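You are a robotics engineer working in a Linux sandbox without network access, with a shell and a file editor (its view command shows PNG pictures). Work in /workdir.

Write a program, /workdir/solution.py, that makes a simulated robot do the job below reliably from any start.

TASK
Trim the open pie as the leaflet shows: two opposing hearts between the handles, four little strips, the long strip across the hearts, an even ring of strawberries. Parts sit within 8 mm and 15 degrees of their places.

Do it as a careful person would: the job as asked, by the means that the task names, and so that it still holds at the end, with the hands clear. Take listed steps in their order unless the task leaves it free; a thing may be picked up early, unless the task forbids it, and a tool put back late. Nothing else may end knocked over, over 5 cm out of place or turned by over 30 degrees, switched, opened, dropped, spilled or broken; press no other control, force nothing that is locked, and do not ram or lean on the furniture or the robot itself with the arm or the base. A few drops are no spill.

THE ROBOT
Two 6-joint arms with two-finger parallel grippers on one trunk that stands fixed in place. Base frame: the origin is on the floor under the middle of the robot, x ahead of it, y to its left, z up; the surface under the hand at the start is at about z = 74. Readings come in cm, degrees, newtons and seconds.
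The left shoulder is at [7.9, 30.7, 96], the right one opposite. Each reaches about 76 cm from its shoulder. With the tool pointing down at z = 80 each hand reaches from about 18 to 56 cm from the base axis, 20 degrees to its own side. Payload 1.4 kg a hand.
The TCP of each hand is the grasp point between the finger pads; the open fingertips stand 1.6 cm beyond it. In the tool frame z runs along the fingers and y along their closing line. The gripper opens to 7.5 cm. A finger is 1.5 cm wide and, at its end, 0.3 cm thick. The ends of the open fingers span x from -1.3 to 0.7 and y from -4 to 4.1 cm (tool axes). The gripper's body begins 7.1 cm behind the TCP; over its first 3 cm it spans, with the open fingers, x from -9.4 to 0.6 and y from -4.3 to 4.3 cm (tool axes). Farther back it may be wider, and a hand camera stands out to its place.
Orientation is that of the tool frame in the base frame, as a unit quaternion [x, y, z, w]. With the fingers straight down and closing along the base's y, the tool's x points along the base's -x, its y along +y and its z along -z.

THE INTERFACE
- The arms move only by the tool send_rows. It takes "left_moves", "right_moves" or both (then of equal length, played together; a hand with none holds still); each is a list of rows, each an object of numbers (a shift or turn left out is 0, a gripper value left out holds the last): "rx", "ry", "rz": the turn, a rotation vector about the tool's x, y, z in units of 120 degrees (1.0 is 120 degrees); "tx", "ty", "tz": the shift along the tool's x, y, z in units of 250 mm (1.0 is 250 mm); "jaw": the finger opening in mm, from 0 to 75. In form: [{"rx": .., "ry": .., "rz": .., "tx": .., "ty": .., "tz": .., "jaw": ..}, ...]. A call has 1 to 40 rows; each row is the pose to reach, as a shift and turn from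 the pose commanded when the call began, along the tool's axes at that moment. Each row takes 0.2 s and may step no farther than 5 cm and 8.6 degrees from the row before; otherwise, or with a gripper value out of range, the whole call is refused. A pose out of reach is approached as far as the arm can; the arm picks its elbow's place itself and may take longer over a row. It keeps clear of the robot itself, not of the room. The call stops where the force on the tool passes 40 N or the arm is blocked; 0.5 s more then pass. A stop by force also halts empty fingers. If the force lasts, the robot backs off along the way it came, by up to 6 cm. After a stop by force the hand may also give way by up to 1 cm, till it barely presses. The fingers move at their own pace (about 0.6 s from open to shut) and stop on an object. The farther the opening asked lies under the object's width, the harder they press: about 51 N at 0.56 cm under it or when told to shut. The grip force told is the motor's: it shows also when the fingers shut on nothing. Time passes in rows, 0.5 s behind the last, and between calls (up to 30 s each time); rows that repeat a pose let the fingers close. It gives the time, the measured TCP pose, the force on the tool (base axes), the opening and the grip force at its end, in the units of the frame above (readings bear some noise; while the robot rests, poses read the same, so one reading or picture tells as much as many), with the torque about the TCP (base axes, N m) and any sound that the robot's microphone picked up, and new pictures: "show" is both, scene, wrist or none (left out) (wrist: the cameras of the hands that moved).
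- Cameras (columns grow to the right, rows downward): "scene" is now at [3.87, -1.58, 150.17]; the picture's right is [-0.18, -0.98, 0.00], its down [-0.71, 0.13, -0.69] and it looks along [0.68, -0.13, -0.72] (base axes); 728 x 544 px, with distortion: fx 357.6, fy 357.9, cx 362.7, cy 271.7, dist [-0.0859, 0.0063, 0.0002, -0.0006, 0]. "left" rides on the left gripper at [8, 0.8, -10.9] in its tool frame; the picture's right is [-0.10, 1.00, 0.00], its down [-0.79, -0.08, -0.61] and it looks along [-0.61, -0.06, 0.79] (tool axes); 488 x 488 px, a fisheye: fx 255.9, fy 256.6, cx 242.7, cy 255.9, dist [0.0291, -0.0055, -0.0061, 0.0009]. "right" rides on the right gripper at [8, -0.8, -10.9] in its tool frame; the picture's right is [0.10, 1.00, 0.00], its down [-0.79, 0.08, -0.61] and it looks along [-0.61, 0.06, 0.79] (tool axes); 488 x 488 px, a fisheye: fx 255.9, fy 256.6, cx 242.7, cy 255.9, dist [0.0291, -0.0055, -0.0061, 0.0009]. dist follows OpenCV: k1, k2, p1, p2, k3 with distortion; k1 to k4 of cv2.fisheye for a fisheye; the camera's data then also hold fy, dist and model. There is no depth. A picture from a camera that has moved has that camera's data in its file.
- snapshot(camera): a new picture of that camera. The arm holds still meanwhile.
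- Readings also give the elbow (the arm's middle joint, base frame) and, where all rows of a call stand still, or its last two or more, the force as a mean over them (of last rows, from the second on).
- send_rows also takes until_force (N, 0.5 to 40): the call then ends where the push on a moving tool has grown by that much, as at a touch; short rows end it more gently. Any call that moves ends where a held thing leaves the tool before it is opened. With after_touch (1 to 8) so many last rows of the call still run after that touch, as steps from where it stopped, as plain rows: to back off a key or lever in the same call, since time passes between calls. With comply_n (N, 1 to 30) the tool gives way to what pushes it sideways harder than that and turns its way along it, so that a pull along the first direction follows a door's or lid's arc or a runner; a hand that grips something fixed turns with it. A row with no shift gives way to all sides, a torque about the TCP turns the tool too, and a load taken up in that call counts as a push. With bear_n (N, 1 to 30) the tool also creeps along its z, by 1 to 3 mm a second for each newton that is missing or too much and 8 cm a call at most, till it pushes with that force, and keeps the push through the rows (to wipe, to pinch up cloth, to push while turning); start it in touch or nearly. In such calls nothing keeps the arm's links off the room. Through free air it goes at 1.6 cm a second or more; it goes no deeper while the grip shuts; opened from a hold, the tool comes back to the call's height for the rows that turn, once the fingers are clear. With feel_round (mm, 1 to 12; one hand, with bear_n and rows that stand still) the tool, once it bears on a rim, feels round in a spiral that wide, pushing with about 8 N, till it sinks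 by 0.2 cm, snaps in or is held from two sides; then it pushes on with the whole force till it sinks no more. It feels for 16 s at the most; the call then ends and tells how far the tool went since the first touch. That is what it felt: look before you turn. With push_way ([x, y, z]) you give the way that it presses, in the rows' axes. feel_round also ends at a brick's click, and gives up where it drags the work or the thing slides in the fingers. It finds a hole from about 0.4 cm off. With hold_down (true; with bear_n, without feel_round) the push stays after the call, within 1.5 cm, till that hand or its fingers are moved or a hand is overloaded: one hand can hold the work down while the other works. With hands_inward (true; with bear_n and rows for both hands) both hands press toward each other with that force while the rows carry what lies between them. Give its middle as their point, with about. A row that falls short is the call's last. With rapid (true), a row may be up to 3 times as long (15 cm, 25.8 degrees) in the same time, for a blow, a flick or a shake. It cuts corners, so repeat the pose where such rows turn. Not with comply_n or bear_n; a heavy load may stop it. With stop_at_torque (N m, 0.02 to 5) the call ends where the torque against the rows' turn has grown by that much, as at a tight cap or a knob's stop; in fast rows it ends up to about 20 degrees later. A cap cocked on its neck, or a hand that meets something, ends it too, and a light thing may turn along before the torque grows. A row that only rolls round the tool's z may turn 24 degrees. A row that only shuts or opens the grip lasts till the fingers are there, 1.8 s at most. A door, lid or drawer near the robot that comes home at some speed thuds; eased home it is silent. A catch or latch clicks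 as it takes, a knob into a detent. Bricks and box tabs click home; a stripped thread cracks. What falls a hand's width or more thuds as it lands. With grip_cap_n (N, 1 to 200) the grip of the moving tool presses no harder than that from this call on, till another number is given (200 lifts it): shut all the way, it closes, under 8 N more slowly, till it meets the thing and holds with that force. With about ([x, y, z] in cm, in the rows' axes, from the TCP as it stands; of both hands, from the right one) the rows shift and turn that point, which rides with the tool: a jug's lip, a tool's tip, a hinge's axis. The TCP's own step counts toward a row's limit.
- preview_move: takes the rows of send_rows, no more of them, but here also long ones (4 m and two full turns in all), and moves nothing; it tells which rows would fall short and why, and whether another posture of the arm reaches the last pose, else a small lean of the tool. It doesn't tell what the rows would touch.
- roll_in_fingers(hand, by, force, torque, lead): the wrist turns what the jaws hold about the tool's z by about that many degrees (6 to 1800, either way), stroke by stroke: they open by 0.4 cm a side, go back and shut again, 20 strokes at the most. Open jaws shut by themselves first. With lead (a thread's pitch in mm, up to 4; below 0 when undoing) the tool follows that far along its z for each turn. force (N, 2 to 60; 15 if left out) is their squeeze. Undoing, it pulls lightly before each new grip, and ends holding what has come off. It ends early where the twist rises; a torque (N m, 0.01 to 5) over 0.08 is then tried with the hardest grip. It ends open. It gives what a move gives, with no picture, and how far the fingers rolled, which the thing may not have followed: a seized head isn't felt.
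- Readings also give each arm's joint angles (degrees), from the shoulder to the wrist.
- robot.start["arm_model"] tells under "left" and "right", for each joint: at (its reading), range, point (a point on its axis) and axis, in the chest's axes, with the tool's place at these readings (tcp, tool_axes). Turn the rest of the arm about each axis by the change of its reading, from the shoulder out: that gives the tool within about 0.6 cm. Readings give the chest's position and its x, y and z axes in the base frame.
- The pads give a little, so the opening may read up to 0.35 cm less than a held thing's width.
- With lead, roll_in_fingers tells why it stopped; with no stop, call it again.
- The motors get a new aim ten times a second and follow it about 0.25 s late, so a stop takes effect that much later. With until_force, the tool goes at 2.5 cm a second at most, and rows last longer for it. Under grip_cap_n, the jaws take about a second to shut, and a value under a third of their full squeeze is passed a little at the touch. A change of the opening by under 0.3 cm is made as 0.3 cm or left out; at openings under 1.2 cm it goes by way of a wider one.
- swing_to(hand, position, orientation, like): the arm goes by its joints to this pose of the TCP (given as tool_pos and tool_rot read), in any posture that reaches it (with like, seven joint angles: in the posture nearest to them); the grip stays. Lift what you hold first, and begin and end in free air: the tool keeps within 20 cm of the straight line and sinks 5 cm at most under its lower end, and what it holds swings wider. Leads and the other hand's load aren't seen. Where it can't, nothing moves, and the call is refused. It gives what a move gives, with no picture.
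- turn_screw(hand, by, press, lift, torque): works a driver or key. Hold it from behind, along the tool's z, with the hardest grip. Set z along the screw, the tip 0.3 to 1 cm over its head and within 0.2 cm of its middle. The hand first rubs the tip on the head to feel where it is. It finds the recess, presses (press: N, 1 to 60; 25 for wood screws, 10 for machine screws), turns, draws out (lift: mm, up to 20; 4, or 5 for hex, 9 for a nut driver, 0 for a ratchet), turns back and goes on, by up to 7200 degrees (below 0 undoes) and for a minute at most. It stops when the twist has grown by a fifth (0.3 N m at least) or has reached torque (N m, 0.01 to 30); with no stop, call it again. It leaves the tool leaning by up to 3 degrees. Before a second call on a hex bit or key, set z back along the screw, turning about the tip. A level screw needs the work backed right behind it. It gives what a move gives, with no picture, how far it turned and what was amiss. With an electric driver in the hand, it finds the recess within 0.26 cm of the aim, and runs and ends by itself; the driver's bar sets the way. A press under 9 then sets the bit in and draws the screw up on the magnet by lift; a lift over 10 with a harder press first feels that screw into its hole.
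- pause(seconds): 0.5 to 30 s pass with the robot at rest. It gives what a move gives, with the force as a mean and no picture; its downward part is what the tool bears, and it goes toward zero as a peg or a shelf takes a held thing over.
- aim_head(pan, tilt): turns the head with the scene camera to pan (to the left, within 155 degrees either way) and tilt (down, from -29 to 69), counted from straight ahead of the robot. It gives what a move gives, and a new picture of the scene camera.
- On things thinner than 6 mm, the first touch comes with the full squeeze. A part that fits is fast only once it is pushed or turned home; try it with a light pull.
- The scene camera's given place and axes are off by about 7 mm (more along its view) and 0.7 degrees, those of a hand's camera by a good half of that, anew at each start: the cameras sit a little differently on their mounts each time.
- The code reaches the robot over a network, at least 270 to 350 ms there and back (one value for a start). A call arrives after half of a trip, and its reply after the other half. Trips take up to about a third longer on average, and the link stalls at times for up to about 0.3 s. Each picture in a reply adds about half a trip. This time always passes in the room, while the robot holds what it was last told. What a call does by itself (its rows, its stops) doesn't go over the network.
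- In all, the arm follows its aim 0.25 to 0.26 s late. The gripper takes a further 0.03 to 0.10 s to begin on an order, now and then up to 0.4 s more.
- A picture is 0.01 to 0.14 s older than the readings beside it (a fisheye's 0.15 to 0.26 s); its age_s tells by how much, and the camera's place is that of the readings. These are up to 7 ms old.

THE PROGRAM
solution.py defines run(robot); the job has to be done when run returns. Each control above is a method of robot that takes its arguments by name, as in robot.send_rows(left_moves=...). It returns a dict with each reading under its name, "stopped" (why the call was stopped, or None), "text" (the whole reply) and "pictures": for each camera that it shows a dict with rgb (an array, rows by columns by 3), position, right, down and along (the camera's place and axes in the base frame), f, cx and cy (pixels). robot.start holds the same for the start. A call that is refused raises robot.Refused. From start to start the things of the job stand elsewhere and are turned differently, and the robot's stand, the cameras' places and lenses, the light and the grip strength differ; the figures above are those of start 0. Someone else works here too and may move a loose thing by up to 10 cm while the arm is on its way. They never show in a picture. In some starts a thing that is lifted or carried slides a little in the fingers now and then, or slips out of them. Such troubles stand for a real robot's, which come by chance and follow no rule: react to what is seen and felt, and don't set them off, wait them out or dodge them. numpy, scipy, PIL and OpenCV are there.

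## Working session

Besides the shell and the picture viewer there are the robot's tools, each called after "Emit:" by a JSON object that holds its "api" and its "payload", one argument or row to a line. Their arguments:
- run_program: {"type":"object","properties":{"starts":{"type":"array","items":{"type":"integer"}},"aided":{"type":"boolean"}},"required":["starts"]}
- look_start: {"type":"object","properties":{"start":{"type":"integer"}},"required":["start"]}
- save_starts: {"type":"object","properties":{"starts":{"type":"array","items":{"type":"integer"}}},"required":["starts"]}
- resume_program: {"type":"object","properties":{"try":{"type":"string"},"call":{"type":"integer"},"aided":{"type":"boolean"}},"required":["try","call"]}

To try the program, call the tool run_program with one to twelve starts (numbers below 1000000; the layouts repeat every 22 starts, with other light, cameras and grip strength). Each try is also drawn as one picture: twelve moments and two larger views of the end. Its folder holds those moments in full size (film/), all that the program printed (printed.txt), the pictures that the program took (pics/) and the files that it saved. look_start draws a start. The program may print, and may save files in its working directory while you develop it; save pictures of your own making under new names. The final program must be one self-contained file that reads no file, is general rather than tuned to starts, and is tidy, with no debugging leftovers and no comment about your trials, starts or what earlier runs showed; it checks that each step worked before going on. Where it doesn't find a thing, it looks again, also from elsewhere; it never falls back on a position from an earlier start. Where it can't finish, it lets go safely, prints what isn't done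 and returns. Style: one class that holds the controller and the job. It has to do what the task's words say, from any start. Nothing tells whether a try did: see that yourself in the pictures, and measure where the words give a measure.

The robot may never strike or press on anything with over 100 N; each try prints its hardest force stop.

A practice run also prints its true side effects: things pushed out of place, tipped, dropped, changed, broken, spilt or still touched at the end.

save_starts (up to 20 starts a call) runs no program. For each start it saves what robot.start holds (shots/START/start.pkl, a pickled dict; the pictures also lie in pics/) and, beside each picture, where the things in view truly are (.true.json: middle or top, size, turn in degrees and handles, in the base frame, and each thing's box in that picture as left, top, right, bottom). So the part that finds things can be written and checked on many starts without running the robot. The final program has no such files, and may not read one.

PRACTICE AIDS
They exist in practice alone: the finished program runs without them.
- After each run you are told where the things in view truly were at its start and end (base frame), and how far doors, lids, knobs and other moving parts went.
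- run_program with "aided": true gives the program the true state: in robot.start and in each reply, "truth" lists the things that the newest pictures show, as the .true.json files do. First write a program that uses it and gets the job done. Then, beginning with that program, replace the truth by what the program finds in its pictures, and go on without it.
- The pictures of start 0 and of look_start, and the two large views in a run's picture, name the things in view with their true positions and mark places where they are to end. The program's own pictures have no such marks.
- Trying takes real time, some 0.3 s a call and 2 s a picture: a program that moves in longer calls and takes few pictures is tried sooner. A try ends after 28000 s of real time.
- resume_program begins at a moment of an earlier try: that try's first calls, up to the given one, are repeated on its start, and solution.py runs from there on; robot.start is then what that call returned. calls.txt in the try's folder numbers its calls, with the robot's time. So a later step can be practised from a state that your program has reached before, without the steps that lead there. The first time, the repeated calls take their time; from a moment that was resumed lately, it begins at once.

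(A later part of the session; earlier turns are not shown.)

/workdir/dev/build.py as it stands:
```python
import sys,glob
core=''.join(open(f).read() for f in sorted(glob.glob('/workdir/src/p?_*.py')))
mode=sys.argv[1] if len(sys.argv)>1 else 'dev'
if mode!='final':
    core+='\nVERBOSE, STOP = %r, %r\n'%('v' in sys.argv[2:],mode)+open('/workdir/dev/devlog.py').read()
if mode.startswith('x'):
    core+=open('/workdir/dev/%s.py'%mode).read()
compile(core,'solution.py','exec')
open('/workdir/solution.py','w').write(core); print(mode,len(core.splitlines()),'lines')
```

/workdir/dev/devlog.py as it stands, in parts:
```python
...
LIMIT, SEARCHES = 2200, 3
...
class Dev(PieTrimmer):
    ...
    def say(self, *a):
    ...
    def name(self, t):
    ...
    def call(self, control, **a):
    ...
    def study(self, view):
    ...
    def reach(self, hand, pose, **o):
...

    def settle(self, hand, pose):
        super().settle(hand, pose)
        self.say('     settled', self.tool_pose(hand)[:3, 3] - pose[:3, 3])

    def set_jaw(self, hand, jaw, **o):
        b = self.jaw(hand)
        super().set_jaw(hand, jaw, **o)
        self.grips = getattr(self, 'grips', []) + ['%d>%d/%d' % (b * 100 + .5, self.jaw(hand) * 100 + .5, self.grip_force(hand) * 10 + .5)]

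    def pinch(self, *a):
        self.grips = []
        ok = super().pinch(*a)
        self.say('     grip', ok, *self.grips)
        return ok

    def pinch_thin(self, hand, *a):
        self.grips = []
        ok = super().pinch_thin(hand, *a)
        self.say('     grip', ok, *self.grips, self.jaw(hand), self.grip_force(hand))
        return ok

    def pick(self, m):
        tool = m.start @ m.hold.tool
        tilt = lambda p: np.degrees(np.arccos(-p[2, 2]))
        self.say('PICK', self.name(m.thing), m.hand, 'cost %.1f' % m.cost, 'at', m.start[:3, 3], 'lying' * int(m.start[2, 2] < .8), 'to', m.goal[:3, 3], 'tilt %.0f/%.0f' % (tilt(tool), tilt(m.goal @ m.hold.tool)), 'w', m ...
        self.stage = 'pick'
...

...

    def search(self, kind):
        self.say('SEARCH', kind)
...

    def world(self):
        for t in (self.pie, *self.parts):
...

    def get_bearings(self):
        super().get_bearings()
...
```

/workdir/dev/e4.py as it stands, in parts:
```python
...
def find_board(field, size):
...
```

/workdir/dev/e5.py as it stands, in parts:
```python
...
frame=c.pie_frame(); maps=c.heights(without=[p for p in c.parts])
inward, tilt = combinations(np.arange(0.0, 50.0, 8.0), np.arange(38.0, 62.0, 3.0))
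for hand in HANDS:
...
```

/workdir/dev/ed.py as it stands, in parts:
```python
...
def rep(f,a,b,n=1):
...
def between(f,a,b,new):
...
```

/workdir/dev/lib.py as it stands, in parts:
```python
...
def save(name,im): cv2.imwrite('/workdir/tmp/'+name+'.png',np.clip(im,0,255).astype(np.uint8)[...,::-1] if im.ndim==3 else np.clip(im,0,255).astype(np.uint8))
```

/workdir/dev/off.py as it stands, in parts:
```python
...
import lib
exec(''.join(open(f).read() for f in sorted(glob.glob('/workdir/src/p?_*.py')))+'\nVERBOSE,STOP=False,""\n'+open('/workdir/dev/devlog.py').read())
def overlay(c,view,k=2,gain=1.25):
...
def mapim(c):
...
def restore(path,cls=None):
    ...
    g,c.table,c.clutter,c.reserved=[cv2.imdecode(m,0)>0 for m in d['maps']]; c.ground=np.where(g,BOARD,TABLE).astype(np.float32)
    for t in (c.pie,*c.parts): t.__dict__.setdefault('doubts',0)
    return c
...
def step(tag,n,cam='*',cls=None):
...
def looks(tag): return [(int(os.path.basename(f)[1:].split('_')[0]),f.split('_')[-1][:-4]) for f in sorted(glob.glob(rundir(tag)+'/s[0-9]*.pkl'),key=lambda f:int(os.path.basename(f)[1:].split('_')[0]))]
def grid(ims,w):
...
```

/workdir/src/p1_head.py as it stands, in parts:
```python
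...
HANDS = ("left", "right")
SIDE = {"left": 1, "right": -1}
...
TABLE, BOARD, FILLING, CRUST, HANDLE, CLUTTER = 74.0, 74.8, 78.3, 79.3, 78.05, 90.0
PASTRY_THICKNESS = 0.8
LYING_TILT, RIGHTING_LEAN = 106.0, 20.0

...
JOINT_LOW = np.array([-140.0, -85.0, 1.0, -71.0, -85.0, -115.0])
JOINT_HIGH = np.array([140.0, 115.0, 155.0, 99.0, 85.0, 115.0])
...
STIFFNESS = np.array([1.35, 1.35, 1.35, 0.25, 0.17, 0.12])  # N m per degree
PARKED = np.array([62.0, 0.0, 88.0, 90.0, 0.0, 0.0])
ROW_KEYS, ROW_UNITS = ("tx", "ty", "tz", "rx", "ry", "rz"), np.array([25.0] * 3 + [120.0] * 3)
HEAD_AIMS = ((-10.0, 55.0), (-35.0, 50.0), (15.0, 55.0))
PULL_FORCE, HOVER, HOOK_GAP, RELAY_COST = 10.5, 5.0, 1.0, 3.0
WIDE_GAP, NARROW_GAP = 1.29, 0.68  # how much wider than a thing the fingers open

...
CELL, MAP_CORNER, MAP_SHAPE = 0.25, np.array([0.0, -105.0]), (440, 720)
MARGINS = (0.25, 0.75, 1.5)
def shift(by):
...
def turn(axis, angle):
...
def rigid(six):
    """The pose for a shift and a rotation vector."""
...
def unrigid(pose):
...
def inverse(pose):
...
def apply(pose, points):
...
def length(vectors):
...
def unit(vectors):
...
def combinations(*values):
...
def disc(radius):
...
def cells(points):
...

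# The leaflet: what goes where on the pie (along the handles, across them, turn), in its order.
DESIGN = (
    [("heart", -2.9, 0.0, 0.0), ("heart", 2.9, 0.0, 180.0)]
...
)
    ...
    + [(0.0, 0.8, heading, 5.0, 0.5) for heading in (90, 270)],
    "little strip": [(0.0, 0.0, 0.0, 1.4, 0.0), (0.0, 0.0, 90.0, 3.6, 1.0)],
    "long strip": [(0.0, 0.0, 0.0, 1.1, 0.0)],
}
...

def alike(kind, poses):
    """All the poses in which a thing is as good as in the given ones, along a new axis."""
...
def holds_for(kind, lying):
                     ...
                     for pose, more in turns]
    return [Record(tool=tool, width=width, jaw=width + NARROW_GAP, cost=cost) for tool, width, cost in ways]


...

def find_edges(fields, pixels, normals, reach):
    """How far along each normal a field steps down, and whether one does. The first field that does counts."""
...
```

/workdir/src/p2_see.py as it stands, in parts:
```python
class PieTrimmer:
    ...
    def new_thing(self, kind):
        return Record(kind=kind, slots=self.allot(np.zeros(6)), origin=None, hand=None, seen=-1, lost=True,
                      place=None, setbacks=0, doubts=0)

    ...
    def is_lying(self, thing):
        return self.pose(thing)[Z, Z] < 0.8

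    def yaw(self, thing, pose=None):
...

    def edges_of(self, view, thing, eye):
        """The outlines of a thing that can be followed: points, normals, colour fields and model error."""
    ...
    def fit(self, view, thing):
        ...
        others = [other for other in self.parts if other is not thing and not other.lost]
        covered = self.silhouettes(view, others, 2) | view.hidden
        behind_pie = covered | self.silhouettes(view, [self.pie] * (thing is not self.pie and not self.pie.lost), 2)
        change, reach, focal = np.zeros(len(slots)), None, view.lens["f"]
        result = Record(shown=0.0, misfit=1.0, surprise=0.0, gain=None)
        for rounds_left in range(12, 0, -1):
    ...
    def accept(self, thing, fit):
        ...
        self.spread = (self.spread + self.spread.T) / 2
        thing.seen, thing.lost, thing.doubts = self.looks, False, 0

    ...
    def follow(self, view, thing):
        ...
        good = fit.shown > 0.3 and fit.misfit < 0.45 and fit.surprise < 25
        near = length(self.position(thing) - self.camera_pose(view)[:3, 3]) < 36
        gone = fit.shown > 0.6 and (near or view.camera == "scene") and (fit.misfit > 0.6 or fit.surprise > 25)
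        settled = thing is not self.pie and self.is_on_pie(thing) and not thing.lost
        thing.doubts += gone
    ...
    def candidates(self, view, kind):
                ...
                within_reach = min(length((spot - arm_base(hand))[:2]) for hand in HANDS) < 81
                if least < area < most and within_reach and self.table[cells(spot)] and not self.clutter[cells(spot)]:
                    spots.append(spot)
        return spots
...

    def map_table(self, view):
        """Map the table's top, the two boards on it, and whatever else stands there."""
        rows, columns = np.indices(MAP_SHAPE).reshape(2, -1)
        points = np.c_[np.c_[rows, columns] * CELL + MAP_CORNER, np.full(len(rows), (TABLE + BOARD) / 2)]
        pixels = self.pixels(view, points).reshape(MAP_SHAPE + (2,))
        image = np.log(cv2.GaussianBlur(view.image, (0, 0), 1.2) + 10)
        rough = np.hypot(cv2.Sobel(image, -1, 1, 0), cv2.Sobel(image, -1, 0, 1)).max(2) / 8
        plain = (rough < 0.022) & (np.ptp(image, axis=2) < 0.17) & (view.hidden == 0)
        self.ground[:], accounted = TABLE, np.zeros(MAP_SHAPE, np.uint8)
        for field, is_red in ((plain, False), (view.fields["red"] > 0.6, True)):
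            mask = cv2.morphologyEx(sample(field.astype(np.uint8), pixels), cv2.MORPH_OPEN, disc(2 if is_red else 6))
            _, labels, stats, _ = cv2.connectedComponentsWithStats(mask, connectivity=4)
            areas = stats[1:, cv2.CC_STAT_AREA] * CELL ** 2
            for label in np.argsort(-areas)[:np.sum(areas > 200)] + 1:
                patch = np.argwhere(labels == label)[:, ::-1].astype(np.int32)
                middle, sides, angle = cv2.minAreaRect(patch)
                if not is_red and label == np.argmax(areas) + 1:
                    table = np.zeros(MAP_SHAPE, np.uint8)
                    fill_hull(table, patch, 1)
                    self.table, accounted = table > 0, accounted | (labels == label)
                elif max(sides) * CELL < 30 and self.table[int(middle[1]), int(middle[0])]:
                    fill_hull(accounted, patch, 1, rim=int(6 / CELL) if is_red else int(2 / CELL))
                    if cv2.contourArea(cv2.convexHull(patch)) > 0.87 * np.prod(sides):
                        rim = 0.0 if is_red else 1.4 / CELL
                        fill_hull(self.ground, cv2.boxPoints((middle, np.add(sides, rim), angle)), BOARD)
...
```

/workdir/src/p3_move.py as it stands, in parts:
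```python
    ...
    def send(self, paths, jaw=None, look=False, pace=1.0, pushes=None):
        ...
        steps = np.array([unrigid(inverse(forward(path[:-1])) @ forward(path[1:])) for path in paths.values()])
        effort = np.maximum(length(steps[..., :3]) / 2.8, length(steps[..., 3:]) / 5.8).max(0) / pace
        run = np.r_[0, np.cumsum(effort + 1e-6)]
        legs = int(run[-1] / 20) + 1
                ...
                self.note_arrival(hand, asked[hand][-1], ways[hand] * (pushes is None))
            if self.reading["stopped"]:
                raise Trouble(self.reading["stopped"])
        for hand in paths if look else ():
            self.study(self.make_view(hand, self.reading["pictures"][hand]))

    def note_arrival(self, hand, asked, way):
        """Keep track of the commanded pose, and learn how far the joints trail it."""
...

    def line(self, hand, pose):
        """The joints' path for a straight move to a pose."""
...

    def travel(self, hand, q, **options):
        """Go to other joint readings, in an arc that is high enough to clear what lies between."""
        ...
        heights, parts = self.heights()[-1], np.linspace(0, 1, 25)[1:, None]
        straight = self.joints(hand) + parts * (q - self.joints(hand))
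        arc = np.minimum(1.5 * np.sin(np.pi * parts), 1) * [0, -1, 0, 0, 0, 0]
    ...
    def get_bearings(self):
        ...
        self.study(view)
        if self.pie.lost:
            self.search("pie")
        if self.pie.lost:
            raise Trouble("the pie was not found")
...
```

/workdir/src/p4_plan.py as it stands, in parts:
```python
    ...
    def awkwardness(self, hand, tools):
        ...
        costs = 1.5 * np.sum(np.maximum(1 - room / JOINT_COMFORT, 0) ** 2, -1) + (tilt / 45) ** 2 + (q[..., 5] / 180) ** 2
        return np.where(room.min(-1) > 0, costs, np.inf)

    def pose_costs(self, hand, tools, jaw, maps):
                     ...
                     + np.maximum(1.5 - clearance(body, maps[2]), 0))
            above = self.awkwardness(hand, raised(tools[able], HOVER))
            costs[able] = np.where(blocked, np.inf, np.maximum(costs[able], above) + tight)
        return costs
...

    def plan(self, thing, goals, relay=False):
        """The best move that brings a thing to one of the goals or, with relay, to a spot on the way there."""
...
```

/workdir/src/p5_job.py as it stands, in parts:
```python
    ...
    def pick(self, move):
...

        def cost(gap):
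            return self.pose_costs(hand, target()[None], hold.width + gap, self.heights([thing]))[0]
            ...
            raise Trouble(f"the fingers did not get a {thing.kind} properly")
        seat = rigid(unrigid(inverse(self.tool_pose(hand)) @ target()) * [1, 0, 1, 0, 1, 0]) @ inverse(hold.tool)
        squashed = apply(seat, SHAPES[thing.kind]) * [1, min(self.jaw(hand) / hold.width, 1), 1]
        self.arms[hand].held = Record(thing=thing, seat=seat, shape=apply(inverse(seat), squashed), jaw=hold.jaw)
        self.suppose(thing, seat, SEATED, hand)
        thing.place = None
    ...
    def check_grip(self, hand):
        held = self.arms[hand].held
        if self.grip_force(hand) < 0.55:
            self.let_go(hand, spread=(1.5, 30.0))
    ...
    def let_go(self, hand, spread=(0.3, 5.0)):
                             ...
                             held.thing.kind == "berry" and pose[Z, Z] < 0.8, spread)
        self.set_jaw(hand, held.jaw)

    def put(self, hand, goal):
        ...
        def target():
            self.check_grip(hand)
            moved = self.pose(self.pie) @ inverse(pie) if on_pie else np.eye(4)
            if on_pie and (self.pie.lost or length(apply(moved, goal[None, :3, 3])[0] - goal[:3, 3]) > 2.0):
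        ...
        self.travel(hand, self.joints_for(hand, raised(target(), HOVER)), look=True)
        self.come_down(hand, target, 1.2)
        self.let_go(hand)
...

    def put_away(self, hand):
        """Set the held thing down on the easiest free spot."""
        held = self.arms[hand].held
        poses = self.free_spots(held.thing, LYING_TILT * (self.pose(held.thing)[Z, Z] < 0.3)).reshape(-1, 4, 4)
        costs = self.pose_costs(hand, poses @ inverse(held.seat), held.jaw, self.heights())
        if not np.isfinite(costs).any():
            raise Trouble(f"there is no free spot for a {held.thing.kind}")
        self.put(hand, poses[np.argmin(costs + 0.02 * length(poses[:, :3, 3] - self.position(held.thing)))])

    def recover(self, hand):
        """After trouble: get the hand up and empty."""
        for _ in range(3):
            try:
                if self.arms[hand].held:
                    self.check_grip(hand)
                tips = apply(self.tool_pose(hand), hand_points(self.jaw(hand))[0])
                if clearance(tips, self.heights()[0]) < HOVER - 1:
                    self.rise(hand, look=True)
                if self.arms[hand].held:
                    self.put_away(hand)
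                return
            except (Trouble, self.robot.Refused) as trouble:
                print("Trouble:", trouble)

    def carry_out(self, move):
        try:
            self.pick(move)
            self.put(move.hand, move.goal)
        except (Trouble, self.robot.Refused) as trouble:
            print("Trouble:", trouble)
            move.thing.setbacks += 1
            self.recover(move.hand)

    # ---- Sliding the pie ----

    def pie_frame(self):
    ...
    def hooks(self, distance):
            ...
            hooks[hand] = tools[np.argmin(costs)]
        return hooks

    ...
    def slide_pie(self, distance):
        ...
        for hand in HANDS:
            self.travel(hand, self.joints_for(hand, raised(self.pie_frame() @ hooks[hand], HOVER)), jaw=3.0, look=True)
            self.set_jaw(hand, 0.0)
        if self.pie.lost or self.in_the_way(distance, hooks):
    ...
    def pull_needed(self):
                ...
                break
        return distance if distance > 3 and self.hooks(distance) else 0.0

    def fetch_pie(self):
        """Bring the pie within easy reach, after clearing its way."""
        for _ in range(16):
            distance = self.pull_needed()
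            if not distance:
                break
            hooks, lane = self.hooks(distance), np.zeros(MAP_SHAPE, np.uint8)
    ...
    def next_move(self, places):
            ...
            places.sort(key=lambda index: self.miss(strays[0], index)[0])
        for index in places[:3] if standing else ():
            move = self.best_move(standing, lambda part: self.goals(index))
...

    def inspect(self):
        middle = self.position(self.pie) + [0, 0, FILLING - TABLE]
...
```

```bash
cd /workdir/dev && cp -r ../src ../tmp/src_023 && cat > m1.py <<'E'
from ed import *
# ---- head
rep('1','''PASTRY_THICKNESS = 0.8
''','''PASTRY_THICKNESS, BOARD_SIZE = 0.8, np.array([24.0, 18.0])
''')
rep('1','''PARKED = np.array''','''PLATFORM_EDGE, PLATFORM_ROOM = np.array([11.0, 82.0]), 8.0  # the robot's own front edge (x, z)
PARKED = np.array''')
rep('1','''WIDE_GAP, NARROW_GAP = 1.29, 0.68  # how much wider than a thing the fingers open''','''GAP, WIDER = 0.68, 0.61  # how much wider than a thing the fingers open, and more where there is room''')
rep('1','''
# The leaflet:''','''HAND_CORNERS = np.array([[10.0, 0.0, -12.0], [-10.5, 4.6, -7.5], [-10.5, -4.6, -7.5]])

# The leaflet:''')
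rep('1','''[(0.0, 0.0, 0.0, 1.4, 0.0), (0.0, 0.0, 90.0, 3.6, 1.0)]''','''[(0.0, 0.0, 0.0, 1.4, 0.7), (0.0, 0.0, 90.0, 3.6, 0.0)]''')
rep('1','''def alike(kind''','''def backed(tool, by):
    """A tool pose drawn back: straight up, but along the fingers too where one of them is above the other."""
    slant = 8.0 * np.maximum(abs(tool[..., Z, Y, None]) - 0.1, 0.0)
    return shift(by * unit([0.0, 0.0, 1.0] - slant * tool[..., :3, Z])) @ tool


def alike(kind''')
rep('1','''jaw=width + NARROW_GAP, cost=cost) for tool, width, cost in ways]
''','''jaw=width + GAP, cost=cost) for tool, width, cost in ways]


def rough_holds(lying):
    """Holds on a berry from any side, also with the hand rolled over to reach far. It may turn in these."""
    level, holds = turn(Y, LYING_TILT * lying), []
    shape, belly = apply(level, SHAPES["berry"]), apply(level, np.array([[0.0, 0.0, -0.3]]))[0]
    slants = [*zip(*combinations(np.arange(50, 74, 4), [-50, -40, -30, -20, 20, 30, 40, 50])),
              *zip(*combinations(np.arange(-20, 60, 12), [0]))]
    for heading in np.arange(0, 360 if lying else 1, 15):
        for tilt, roll in slants:
            tool = shift(belly) @ hand_turn(heading, tilt, roll)
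            across = apply(inverse(tool), shape)[:, Y]
            width, tool = np.ptp(across), tool @ shift([-0.15, (across.min() + across.max()) / 2, -1.15])
            too_low = shape[:, Z].min() + 0.12 - apply(tool, hand_points(width + GAP + 0.3)[0])[:, Z].min()
            lift = max(too_low, 0.0) / max(-tool[Z, X], 0.3)
            holds.append(Record(tool=inverse(level) @ tool @ shift([-lift, 0.0, 0.0]), width=width,
                                jaw=width + GAP + 0.3, cost=3.0 * lift + abs(roll) / 40 + width - 2.7))
    return holds
''')
rep('1','''def find_edges(''','''def find_board(field):
    """The corners of the board whose rim shows best in a field that is laid over the map."""
    slopes = np.array(np.gradient(cv2.GaussianBlur(field, (0, 0), 1.0)))
    slopes /= np.maximum(np.hypot(*slopes), 0.25)

    def match(yaw):
        board, corners = np.zeros((131, 131), np.float32), cv2.boxPoints(((65, 65), tuple(BOARD_SIZE / CELL), yaw))
        fill_hull(board, corners, 1)
        score = sum(cv2.filter2D(slope, -1, rim) for slope, rim in zip(slopes, np.gradient(board)))
        return score.max(), corners - 65 + np.unravel_index(np.argmax(score), score.shape)[::-1]

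    return max(map(match, np.arange(0.0, 180.0, 3.0)), key=lambda found: found[0])[1]


def find_edges(''')
# ---- see
rep('2','''place=None, setbacks=0, doubts=0)''','''sought=False, place=None, setbacks=0, doubts=0)''')
rep('2','''thing.seen, thing.lost, thing.doubts = self.looks, False, 0''','''thing.seen, thing.lost, thing.sought, thing.doubts = self.looks, False, False, 0''')
rep('2','''    def edges_of(self''','''    def crust_mask(self, view):
        mask, pie = self.silhouettes(view, [self.pie], 1), self.pose(self.pie)
        filling = filling_outline((inverse(pie) @ self.camera_pose(view))[:3, 3])[0] * [0.97, 0.97, 1]
        fill_hull(mask, self.pixels(view, apply(pie, filling)), 0)
        return mask

    def edges_of(self''')
rep('2','''| view.hidden
        behind_pie''','''| view.hidden
        if thing.kind in PINCHES and not self.pie.lost:
            covered |= self.crust_mask(view)
        behind_pie''')
rep('2','''        near = length(self.position(thing) - self.camera_pose(view)[:3, 3]) < 36
        gone = fit.shown > 0.6 and (near or view.camera == "scene") and (fit.misfit > 0.6 or fit.surprise > 25)
''','''        eye = self.camera_pose(view)[:3, 3]
        distance = length(self.position(thing) - eye)
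        near = distance < 36 and (eye[Z] - FILLING > 0.42 * distance or not self.is_on_pie(thing))
        gone = fit.shown > 0.6 and (near or view.camera == "scene") and (fit.misfit > 0.6 or fit.surprise > 25)
''')
rep('2','''                if least < area < most and within_reach and self.table[cells(spot)] and not self.clutter[cells(spot)]:
''','''                by_table = self.table[cells(spot[:2] + circle(8.0))].any() and not self.clutter[cells(spot)]
                if least < area < most and within_reach and by_table:
''')
between('2','''    def map_table(''',None,'''    def map_table(self, view):
        """Map the table's top, the two boards on it, and whatever else stands there."""
        rows, columns = np.indices(MAP_SHAPE).reshape(2, -1)
        points = np.c_[np.c_[rows, columns] * CELL + MAP_CORNER, np.full(len(rows), BOARD)]
        pixels = self.pixels(view, points).reshape(MAP_SHAPE + (2,))
        image = np.log(cv2.GaussianBlur(view.image, (0, 0), 1.2) + 10)
        rough = np.hypot(cv2.Sobel(image, -1, 1, 0), cv2.Sobel(image, -1, 0, 1)).max(2) / 8
        plain = (rough < 0.022) & (np.ptp(image, axis=2) < 0.17) & (view.hidden == 0)
        patches = []
        for field, narrowest in ((plain, 6), (view.fields["red"] > 0.6, 12)):
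            mask = cv2.morphologyEx(sample(field.astype(np.uint8), pixels), cv2.MORPH_OPEN, disc(narrowest))
            _, labels, stats, _ = cv2.connectedComponentsWithStats(mask, connectivity=4)
            patches.append(labels == np.argmax(stats[1:, cv2.CC_STAT_AREA]) + 1)
        table, accounted = np.zeros(MAP_SHAPE, np.uint8), patches[0].astype(np.uint8)
        fill_hull(table, np.argwhere(patches[0])[:, ::-1], 1)
        fill_hull(accounted, np.argwhere(patches[1])[:, ::-1], 1, rim=int(6 / CELL))
        self.table, self.ground[:] = table > 0, TABLE
        for field in (image.min(2) / 0.2, view.fields["red"] / 0.4):
            corners = find_board(sample(field, pixels))
            fill_hull(self.ground, corners, BOARD)
            fill_hull(accounted, corners, 1, rim=int(3 / CELL))
        unknown = (self.table & (accounted == 0)).astype(np.uint8)
        self.clutter = cv2.morphologyEx(unknown, cv2.MORPH_OPEN, disc(5.5 / CELL)) > 0
''')
# ---- move
rep('3','''        effort = np.maximum(length(steps[..., :3]) / 2.8, length(steps[..., 3:]) / 5.8).max(0) / pace
''','''        turns = np.array([abs(np.diff(path, axis=0)).max(1) for path in paths.values()])
        effort = np.max([length(steps[..., :3]) / 2.8, length(steps[..., 3:]) / 5.8, turns / 8.0], (0, 1)) / pace
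''')
rep('3','''            if self.reading["stopped"]:
                raise Trouble(self.reading["stopped"])
''','''            if self.mishap():
                raise Trouble(self.mishap())
''')
rep('3','''    def note_arrival(''','''    def mishap(self):
        return self.reading["stopped"] or "out of reach" in self.reading["text"] and "a pose was out of reach"

    def note_arrival(''')
rep('3','''        if self.reading["stopped"]:
            arm.command, arm.in_step = q, False''','''        if self.mishap():
            arm.command, arm.in_step = q + arm.sag, False''')
between('3','''    def pinch(self''','''    def line(''','''    def pinch_berry(self, hand, hold):
        """Take hold of a berry without denting it, then fix the opening so that the grip can't tighten.

        The fingers shut in steps of 0.3 cm, so the opening that they start from decides how hard they end.
        """
        for less in (0.0, 0.14, 0.07):
            if less:
                self.set_jaw(hand, hold.jaw + 0.3 - less)
            self.set_jaw(hand, 0.0, cap=2.0)
            if self.grip_force(hand) > 5.5:
                self.call("pause", seconds=0.5)
            if self.jaw(hand) < 0.5 * hold.width:
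                break
            if self.grip_force(hand) > 1.9:
                self.set_jaw(hand, self.jaw(hand), rows=1)
                return True
        return False

    def pinch_pastry(self, hand, hold):
        """Even under a force cap the fingers can crush pastry, so they make one short step from just beside it."""
        for less in (0.0, 0.07, 0.14):
            aim = hold.width - min(0.3, 0.105 * hold.width) - less
            if less:
                self.set_jaw(hand, hold.jaw + 0.2)
            self.set_jaw(hand, aim + 0.44)
            self.set_jaw(hand, np.clip(aim, self.jaw(hand) - 0.5, self.jaw(hand) - 0.38), rows=1)
            self.call("pause", seconds=0.7)
            if self.grip_force(hand) > 0.8:
                return True
        return False

''')
between('3','''    def settle(''','''    def travel(''','''    def settle(self, hand, pose):
        """Go straight to a pose, and make up for what the joints fall short by."""
        for within in (0.18, 0.2, 0.25, 0.3):
            self.reach(hand, pose)
            miss = self.tool_pose(hand)[:3, 3] - pose[:3, 3]
            if length(miss) < within:
                break
        if length(miss / [0.6, 0.6, 1.0]) > 1:
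            raise Trouble("the hand fell short of its aim")

    def come_down(self, hand, target, above):
        """Stop just short of a pose until the hand's camera confirms the aim, then go down to it."""
        for _ in range(3):
            self.reach(hand, backed(target(), above), look=True)
            if length(self.tool_pose(hand)[:2, 3] - backed(target(), above)[:2, 3]) < 0.4:
                break
        self.settle(hand, target())

    def hover(self, hand, pose, **options):
        self.travel(hand, self.joints_for(hand, backed(pose, HOVER)), look=True, **options)

    def rise(self, hand, **options):
        self.reach(hand, backed(self.tool_pose(hand), HOVER), **options)

''')
rep('3','''        straight = self.joints(hand) + parts * (q - self.joints(hand))''','''        straight = self.joints(hand) + parts * (np.clip(q, JOINT_LOW, JOINT_HIGH) - self.joints(hand))''')
between('3','''    def search(''','''    def get_bearings(''','''    def look_closely(self, things, twists=(0.0, 40.0)):
        for thing in [thing for thing in things if thing.origin is not None][:3]:
            for twist in twists:
                self.look_at(self.nearer_hand(self.position(thing)), self.position(thing), twist)

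    def missing(self):
        return [thing for thing in (self.pie, *self.parts) if thing.lost]

    def search(self):
        """Seek the lost things: where they were last, then from the head, then all over the table."""
        self.look_closely(self.missing(), twists=[0.0])
        for aim in HEAD_AIMS:
            if self.missing():
                self.survey(*aim)
        self.look_closely(self.missing(), twists=[45.0, -45.0])
        for y, x in zip(*combinations(np.arange(-70.0, 45.0, 22.0), [40.0, 62.0])):
            spot = np.array([x, y, BOARD])
            if self.missing() and self.table[cells(spot)]:
                self.look_at(self.nearer_hand(spot), spot)
        for thing in self.missing():
            thing.sought = True

    def keep_track(self):
        """Whatever has gone missing may now be in the way, so it is sought at once."""
        if not all(thing.sought for thing in self.missing()):
            self.search()

''')
rep('3','''self.search("pie")''','''self.search()''')
# ---- plan
rep('4','''        return np.where(room.min(-1) > 0, costs, np.inf)''','''        platform = length(np.maximum(apply(tools, HAND_CORNERS)[..., ::2] - PLATFORM_EDGE, 0)).min(-1) - PLATFORM_ROOM
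        return np.where(np.minimum(room.min(-1), platform) > 0, costs + np.maximum(1 - platform / 3, 0), np.inf)''')
rep('4','''            above = self.awkwardness(hand, raised(tools[able], HOVER))
''','''            above = np.minimum(self.awkwardness(hand, backed(tools[able], HOVER)),
                               self.awkwardness(hand, backed(tools[able], HOVER / 2)) + 2.0)
''')
between('4','''    def plan(''',None,'''    def plan(self, thing, goals, relay=False, holds=None):
        """The best move that brings a thing to one of the goals or, with relay, to a spot on the way there."""
        lying = self.is_lying(thing)
        holds, maps = holds or holds_for(thing.kind, lying), self.heights(without=[thing])
        starts, ends = alike(thing.kind, self.pose(thing)), goals[None]
        take = {hand: self.hold_costs(hand, holds, starts, maps) for hand in HANDS}
        if not goals.size or not np.isfinite(list(take.values())).any():
            return None
        if relay:
            ends = self.free_spots(thing, LYING_TILT * lying)
        put = {hand: np.full((len(holds),) + ends.shape[:2], np.inf) for hand in HANDS}
        onward = np.full(len(ends), np.inf if relay else 0.0)
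        for hand in HANDS if ends.size else ():
            finish = self.hold_costs(hand, holds, goals, maps).min(1) if relay else np.full(len(holds), np.inf)
            useful = np.flatnonzero(np.isfinite(np.minimum(take[hand].min(1), finish)))
            if len(useful):
                put[hand][useful] = self.hold_costs(hand, [holds[k] for k in useful], ends, maps)
            onward = np.minimum(onward, (put[hand].min(2) + finish[:, None]).min(0) + RELAY_COST)
        outlying = np.min([length((ends[..., :3, 3] - arm_base(hand))[..., :2]) for hand in HANDS], 0) - 46.0
        carry = 0.015 * length(ends[..., :3, 3] - self.position(thing)) + 0.06 * np.maximum(outlying, 0)
        variety = min(thing.setbacks, 3) * np.random.default_rng(thing.setbacks).random(len(holds))
        best = None
        for hand in HANDS if ends.size else ():
            costs = (take[hand].min(1) + variety)[:, None, None] + put[hand] + onward[:, None] + carry
            k, end, like = np.unravel_index(np.argmin(costs), costs.shape)
            if np.isfinite(costs[k, end, like]) and (best is None or costs[k, end, like] + thing.setbacks < best.cost):
                best = Record(thing=thing, hand=hand, hold=holds[k], start=starts[np.argmin(take[hand][k])],
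                              goal=ends[end, like], cost=costs[k, end, like] + thing.setbacks)
        return best

    def best_move(self, things, goals_of):
        """The easiest move that brings one of the things to its goals, or nearer to them."""
        moves = [self.plan(thing, goals_of(thing)) for thing in things]
        cheapest = min((move.cost for move in moves if move), default=np.inf)
        for thing in sorted(things, key=lambda thing: thing.setbacks) if cheapest > RELAY_COST + 2 else ():
            moves.append(self.plan(thing, goals_of(thing), relay=True))
            if moves[-1]:
                break
        return min(filter(None, moves), key=lambda move: move.cost, default=None)

    def move_aside(self, things):
        """The easiest move that takes one of the things to a free spot; for a berry any hold will do."""
        for thing in sorted(things, key=lambda thing: (thing.setbacks, self.position(thing)[X])):
            spots = self.free_spots(thing, LYING_TILT * self.is_lying(thing)).reshape(-1, 4, 4)
            move = self.plan(thing, spots)
            if move is None and thing.kind == "berry":
                holds = rough_holds(self.is_lying(thing))
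                costs = self.hold_costs(self.nearer_hand(self.position(thing)), holds,
                                        alike("berry", self.pose(thing)), self.heights(without=[thing]))
                move = self.plan(thing, spots, holds=[holds[k] for k in np.argsort(costs.min(1))[:20]])
            if move:
                return move
        return None
''')
# ---- job
between('5','''        def cost(gap):''','''        seat = rigid(''','''        def cost(jaw):
            return self.pose_costs(hand, target()[None], jaw, self.heights([thing]))[0]

        self.make_way_for(hand)
        jaw = hold.jaw + WIDER * (cost(hold.jaw + WIDER) < cost(hold.jaw) + 0.5)
        self.hover(hand, target(), jaw=jaw)
        if not np.isfinite(cost(jaw - 0.3)):
            raise Trouble(f"there is no room to take a {thing.kind} this way")
        self.come_down(hand, target, 2.5 if thing.kind == "berry" else 1.5)
        if not (self.pinch_berry if thing.kind == "berry" else self.pinch_pastry)(hand, hold):
            self.suppose(thing, self.pose(thing), [0.5, 0.5, 0.05, 0.3, 0.3, 10.0])
            self.set_jaw(hand, jaw)
            raise Trouble(f"the fingers did not get a {thing.kind} properly")
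''')
rep('5','''        self.arms[hand].held = Record(thing=thing, seat=seat, shape=apply(inverse(seat), squashed), jaw=hold.jaw)
''','''        self.arms[hand].held = Record(thing=thing, hold=hold, seat=seat, shape=apply(inverse(seat), squashed),
                                      source=target() @ inverse(hold.tool))
''')
rep('5','''self.grip_force(hand) < 0.55''','''self.grip_force(hand) < 0.45''')
rep('5','''        self.set_jaw(hand, held.jaw)''','''        self.set_jaw(hand, held.hold.jaw)''')
between('5','''            moved = self.pose(self.pie) @''','''        self.come_down(hand, target, 1.2)''','''            wanted = self.pose(self.pie) @ inverse(pie) @ goal if on_pie else goal
            if on_pie and (self.pie.lost or length(wanted[:3, 3] - goal[:3, 3]) > 2.0):
                raise Trouble("the pie is not where it was")
            if clearance(apply(wanted, 0.7 * SHAPES[held.thing.kind]), self.heights()[0]) < -0.2:
                raise Trouble(f"there is no room to put down a {held.thing.kind}")
            tool, seat = wanted @ held.hold.tool, self.local_pose(held.thing)
            if held.thing.kind != "berry":
                tool = turn(Z, -unrigid(tool @ seat @ inverse(wanted))[3 + Z]) @ tool
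            return raised(shift(wanted[:3, 3] - (tool @ seat)[:3, 3]) @ tool, 0.05)

        self.hover(hand, target())
''')
between('5','''    def put_away(''','''    def carry_out(''','''    def put_away(self, hand):
        """Set the held thing down on the easiest free spot, or else where it came from."""
        held = self.arms[hand].held
        leans = (0.0, RIGHTING_LEAN, LYING_TILT) if held.thing.kind == "berry" else (0.0,)
        poses = np.vstack([self.free_spots(held.thing, lean).reshape(-1, 4, 4) for lean in leans] + [held.source[None]])
        costs = self.pose_costs(hand, poses @ held.hold.tool, held.hold.jaw, self.heights())
        costs += 0.02 * length(poses[:, :3, 3] - self.position(held.thing))
        costs[-1] = 100.0
        self.put(hand, poses[np.argmin(costs)])

    def put_below(self, hand):
        """Set the held thing down on whatever is under it."""
        thing, tool = self.arms[hand].held.thing, self.tool_pose(hand)
        points = np.vstack([apply(tool, np.vstack(hand_points(self.jaw(hand)))), apply(self.pose(thing), SHAPES[thing.kind])])
        try:
            self.reach(hand, raised(tool, 0.2 - clearance(points, self.heights()[0])))
        finally:
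            self.let_go(hand, spread=(1.5, 30.0))

    def recover(self, hand):
        """After trouble: get the hand up and empty."""
        for put_down in (self.put_away, self.put_away, self.put_below, None):
            try:
                if self.arms[hand].held:
                    self.check_grip(hand)
                tips = apply(self.tool_pose(hand), hand_points(self.jaw(hand))[0])
                if clearance(tips, self.heights()[0]) < HOVER / 2:
                    self.rise(hand, look=True)
                if not self.arms[hand].held:
                    return
                put_down(hand)
            except (Trouble, self.robot.Refused) as trouble:
                print("Trouble:", trouble)

''')
between('5','''        inward, tilt = combinations''','''        return hooks''','''        inward, tilt, roll, depth = combinations(np.arange(0.0, 50.0, 8.0), np.arange(38.0, 69.0, 3.0),
                                                 [0.0, -20.0, 20.0, -35.0, 35.0], [0.7, 0.2])
        along = frame @ shift(np.linspace(0.0, 1.0, 5)[:, None, None] * [-distance - HOOK_GAP, 0, 0])
        body, boards = hand_points(0.0)[1], cv2.dilate(self.ground, disc(MARGINS[1] / CELL))
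        for hand in HANDS:
            tools = (shift([3.05 + HOOK_GAP, SIDE[hand] * 14.5, HANDLE - TABLE - 0.2])
                     @ hand_turn(-SIDE[hand] * inward, tilt, roll)
                     @ shift(np.c_[-0.7 - abs(roll) / 120, 0 * roll, depth]))
            costs = sum(self.awkwardness(hand, raised(along[[0, -1]] @ tools, above)).sum(0) for above in (0.0, HOVER))
            room = np.minimum(clearance(apply(frame @ tools, body), maps[0]),
                              clearance(apply(along @ tools, body), boards).min(0) - 0.3)
            costs += np.where(room < -0.15, np.inf, (inward / 30) ** 2 + abs(roll) / 8 - 6 * depth)
            costs += np.maximum(tilt - 53, 0) / 2
            if not np.isfinite(costs.min()):
                return None
            hooks[hand] = tools[np.argmin(costs)]
''')
rep('5','''            self.travel(hand, self.joints_for(hand, raised(self.pie_frame() @ hooks[hand], HOVER)), jaw=3.0, look=True)
''','''            self.hover(hand, self.pie_frame() @ hooks[hand], jaw=3.0)
''')
rep('5','''        return distance if distance > 3 and self.hooks(distance) else 0.0''','''        return next((pull for pull in (distance, min(distance, 5.0)) if pull > 3 and self.hooks(pull)), 0.0)''')
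rep('5','''        for _ in range(16):
            distance = self.pull_needed()
''','''        for _ in range(16):
            self.keep_track()
            distance = 0.0 if self.pie.lost else self.pull_needed()
''')
rep('5','''            if self.pie.lost:
                self.search("pie")
''','')
between('5','''        for index in places[:3] if standing''','''    def inspect(''','''        for leans in ([0.0], [-10.0, 10.0]) if kind.endswith("strip") else ([0.0],):
            for index in places[:3] if standing else ():
                goals = (self.goals(index)[:, None] @ turn(X, np.array(leans))).reshape(-1, 4, 4)
                move = self.best_move(standing, lambda part: raised(goals, leans[-1] / 100))
                if move:
                    return move
        lying = [part for part in parts if self.is_lying(part)]
        move = self.best_move(lying, lambda part: self.free_spots(part, RIGHTING_LEAN)[:, 0])
        if move is None:
            neighbours = [other for other in loose if other not in parts
                          and any(length(self.position(other) - self.position(part)) < 8 for part in parts)]
            move = self.move_aside([part for part in parts + neighbours if part.setbacks < 8])
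            if move:
                move.thing.setbacks += 1
        return move

    def trim(self):
        """Fill the open places one by one, until a last look finds them all filled."""
        checked, searches = False, 0
        for _ in range(70):
            self.keep_track()
            places = self.open_places()
            move = self.next_move(places) if places and not self.pie.lost else None
            if move:
                self.carry_out(move)
                checked = False
            elif not places and not checked:
                self.inspect()
                checked = True
            elif places and searches < 4:
                kind = DESIGN[places[0]][0]
                self.look_closely([part for part in self.resting() if part.kind == kind and part.place is None])
                self.search()
                searches += 1
            else:
                break

''')
rep('2','''        return self.pose(thing)[Z, Z] < 0.8
''','''        return thing.kind == "berry" and self.pose(thing)[Z, Z] < 0.8
''')
# ---- dev
d='dev/devlog.py'
between(d,'''    def pinch(self''','''    def pick(''','''    def pinch_berry(self, *a):
        self.grips = []
        ok = super().pinch_berry(*a)
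        self.say('     grip', ok, *self.grips)
        return ok

    def pinch_pastry(self, hand, *a):
        self.grips = []
        ok = super().pinch_pastry(hand, *a)
        self.say('     grip', ok, *self.grips, self.jaw(hand), self.grip_force(hand))
        return ok

''')
between(d,'''    def search(''','''    def world(''','''    def search(self):
        self.say('SEARCH', *[self.name(t) for t in self.missing()])
        self.searches = getattr(self, 'searches', 0) + 1
        if self.searches > SEARCHES:
            raise TimeoutError('dev search limit')
        super().search()

''')
rep(d,'2200, 3','2200, 8')
rep(d,"""'w', m.hold.width,""","""'slant %.2f' % tool[2, 1], 'w %.2f' % m.hold.width,""")
rep('dev/off.py',"t.__dict__.setdefault('doubts',0)","t.__dict__.setdefault('doubts',0); t.__dict__.setdefault('sought',False)")
E
python m1.py && cd .. && python dev/build.py dev && cd dev && cat > e7.py <<'E'
from off import *
ims=[]
for s in range(12):
    tag='023_start%d'%s; n=[n for n,c in looks(tag) if c=='scene'][1]
    c,v=step(tag,n); c.study(v); t=time.time(); c.map_table(v); ims.append(mapim(c)[60:400,100:680])
print(time.time()-t)
lib.save('a',grid(ims,3))
E
python e7.py
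```

```text
dev 1685 lines
3.158116102218628
```

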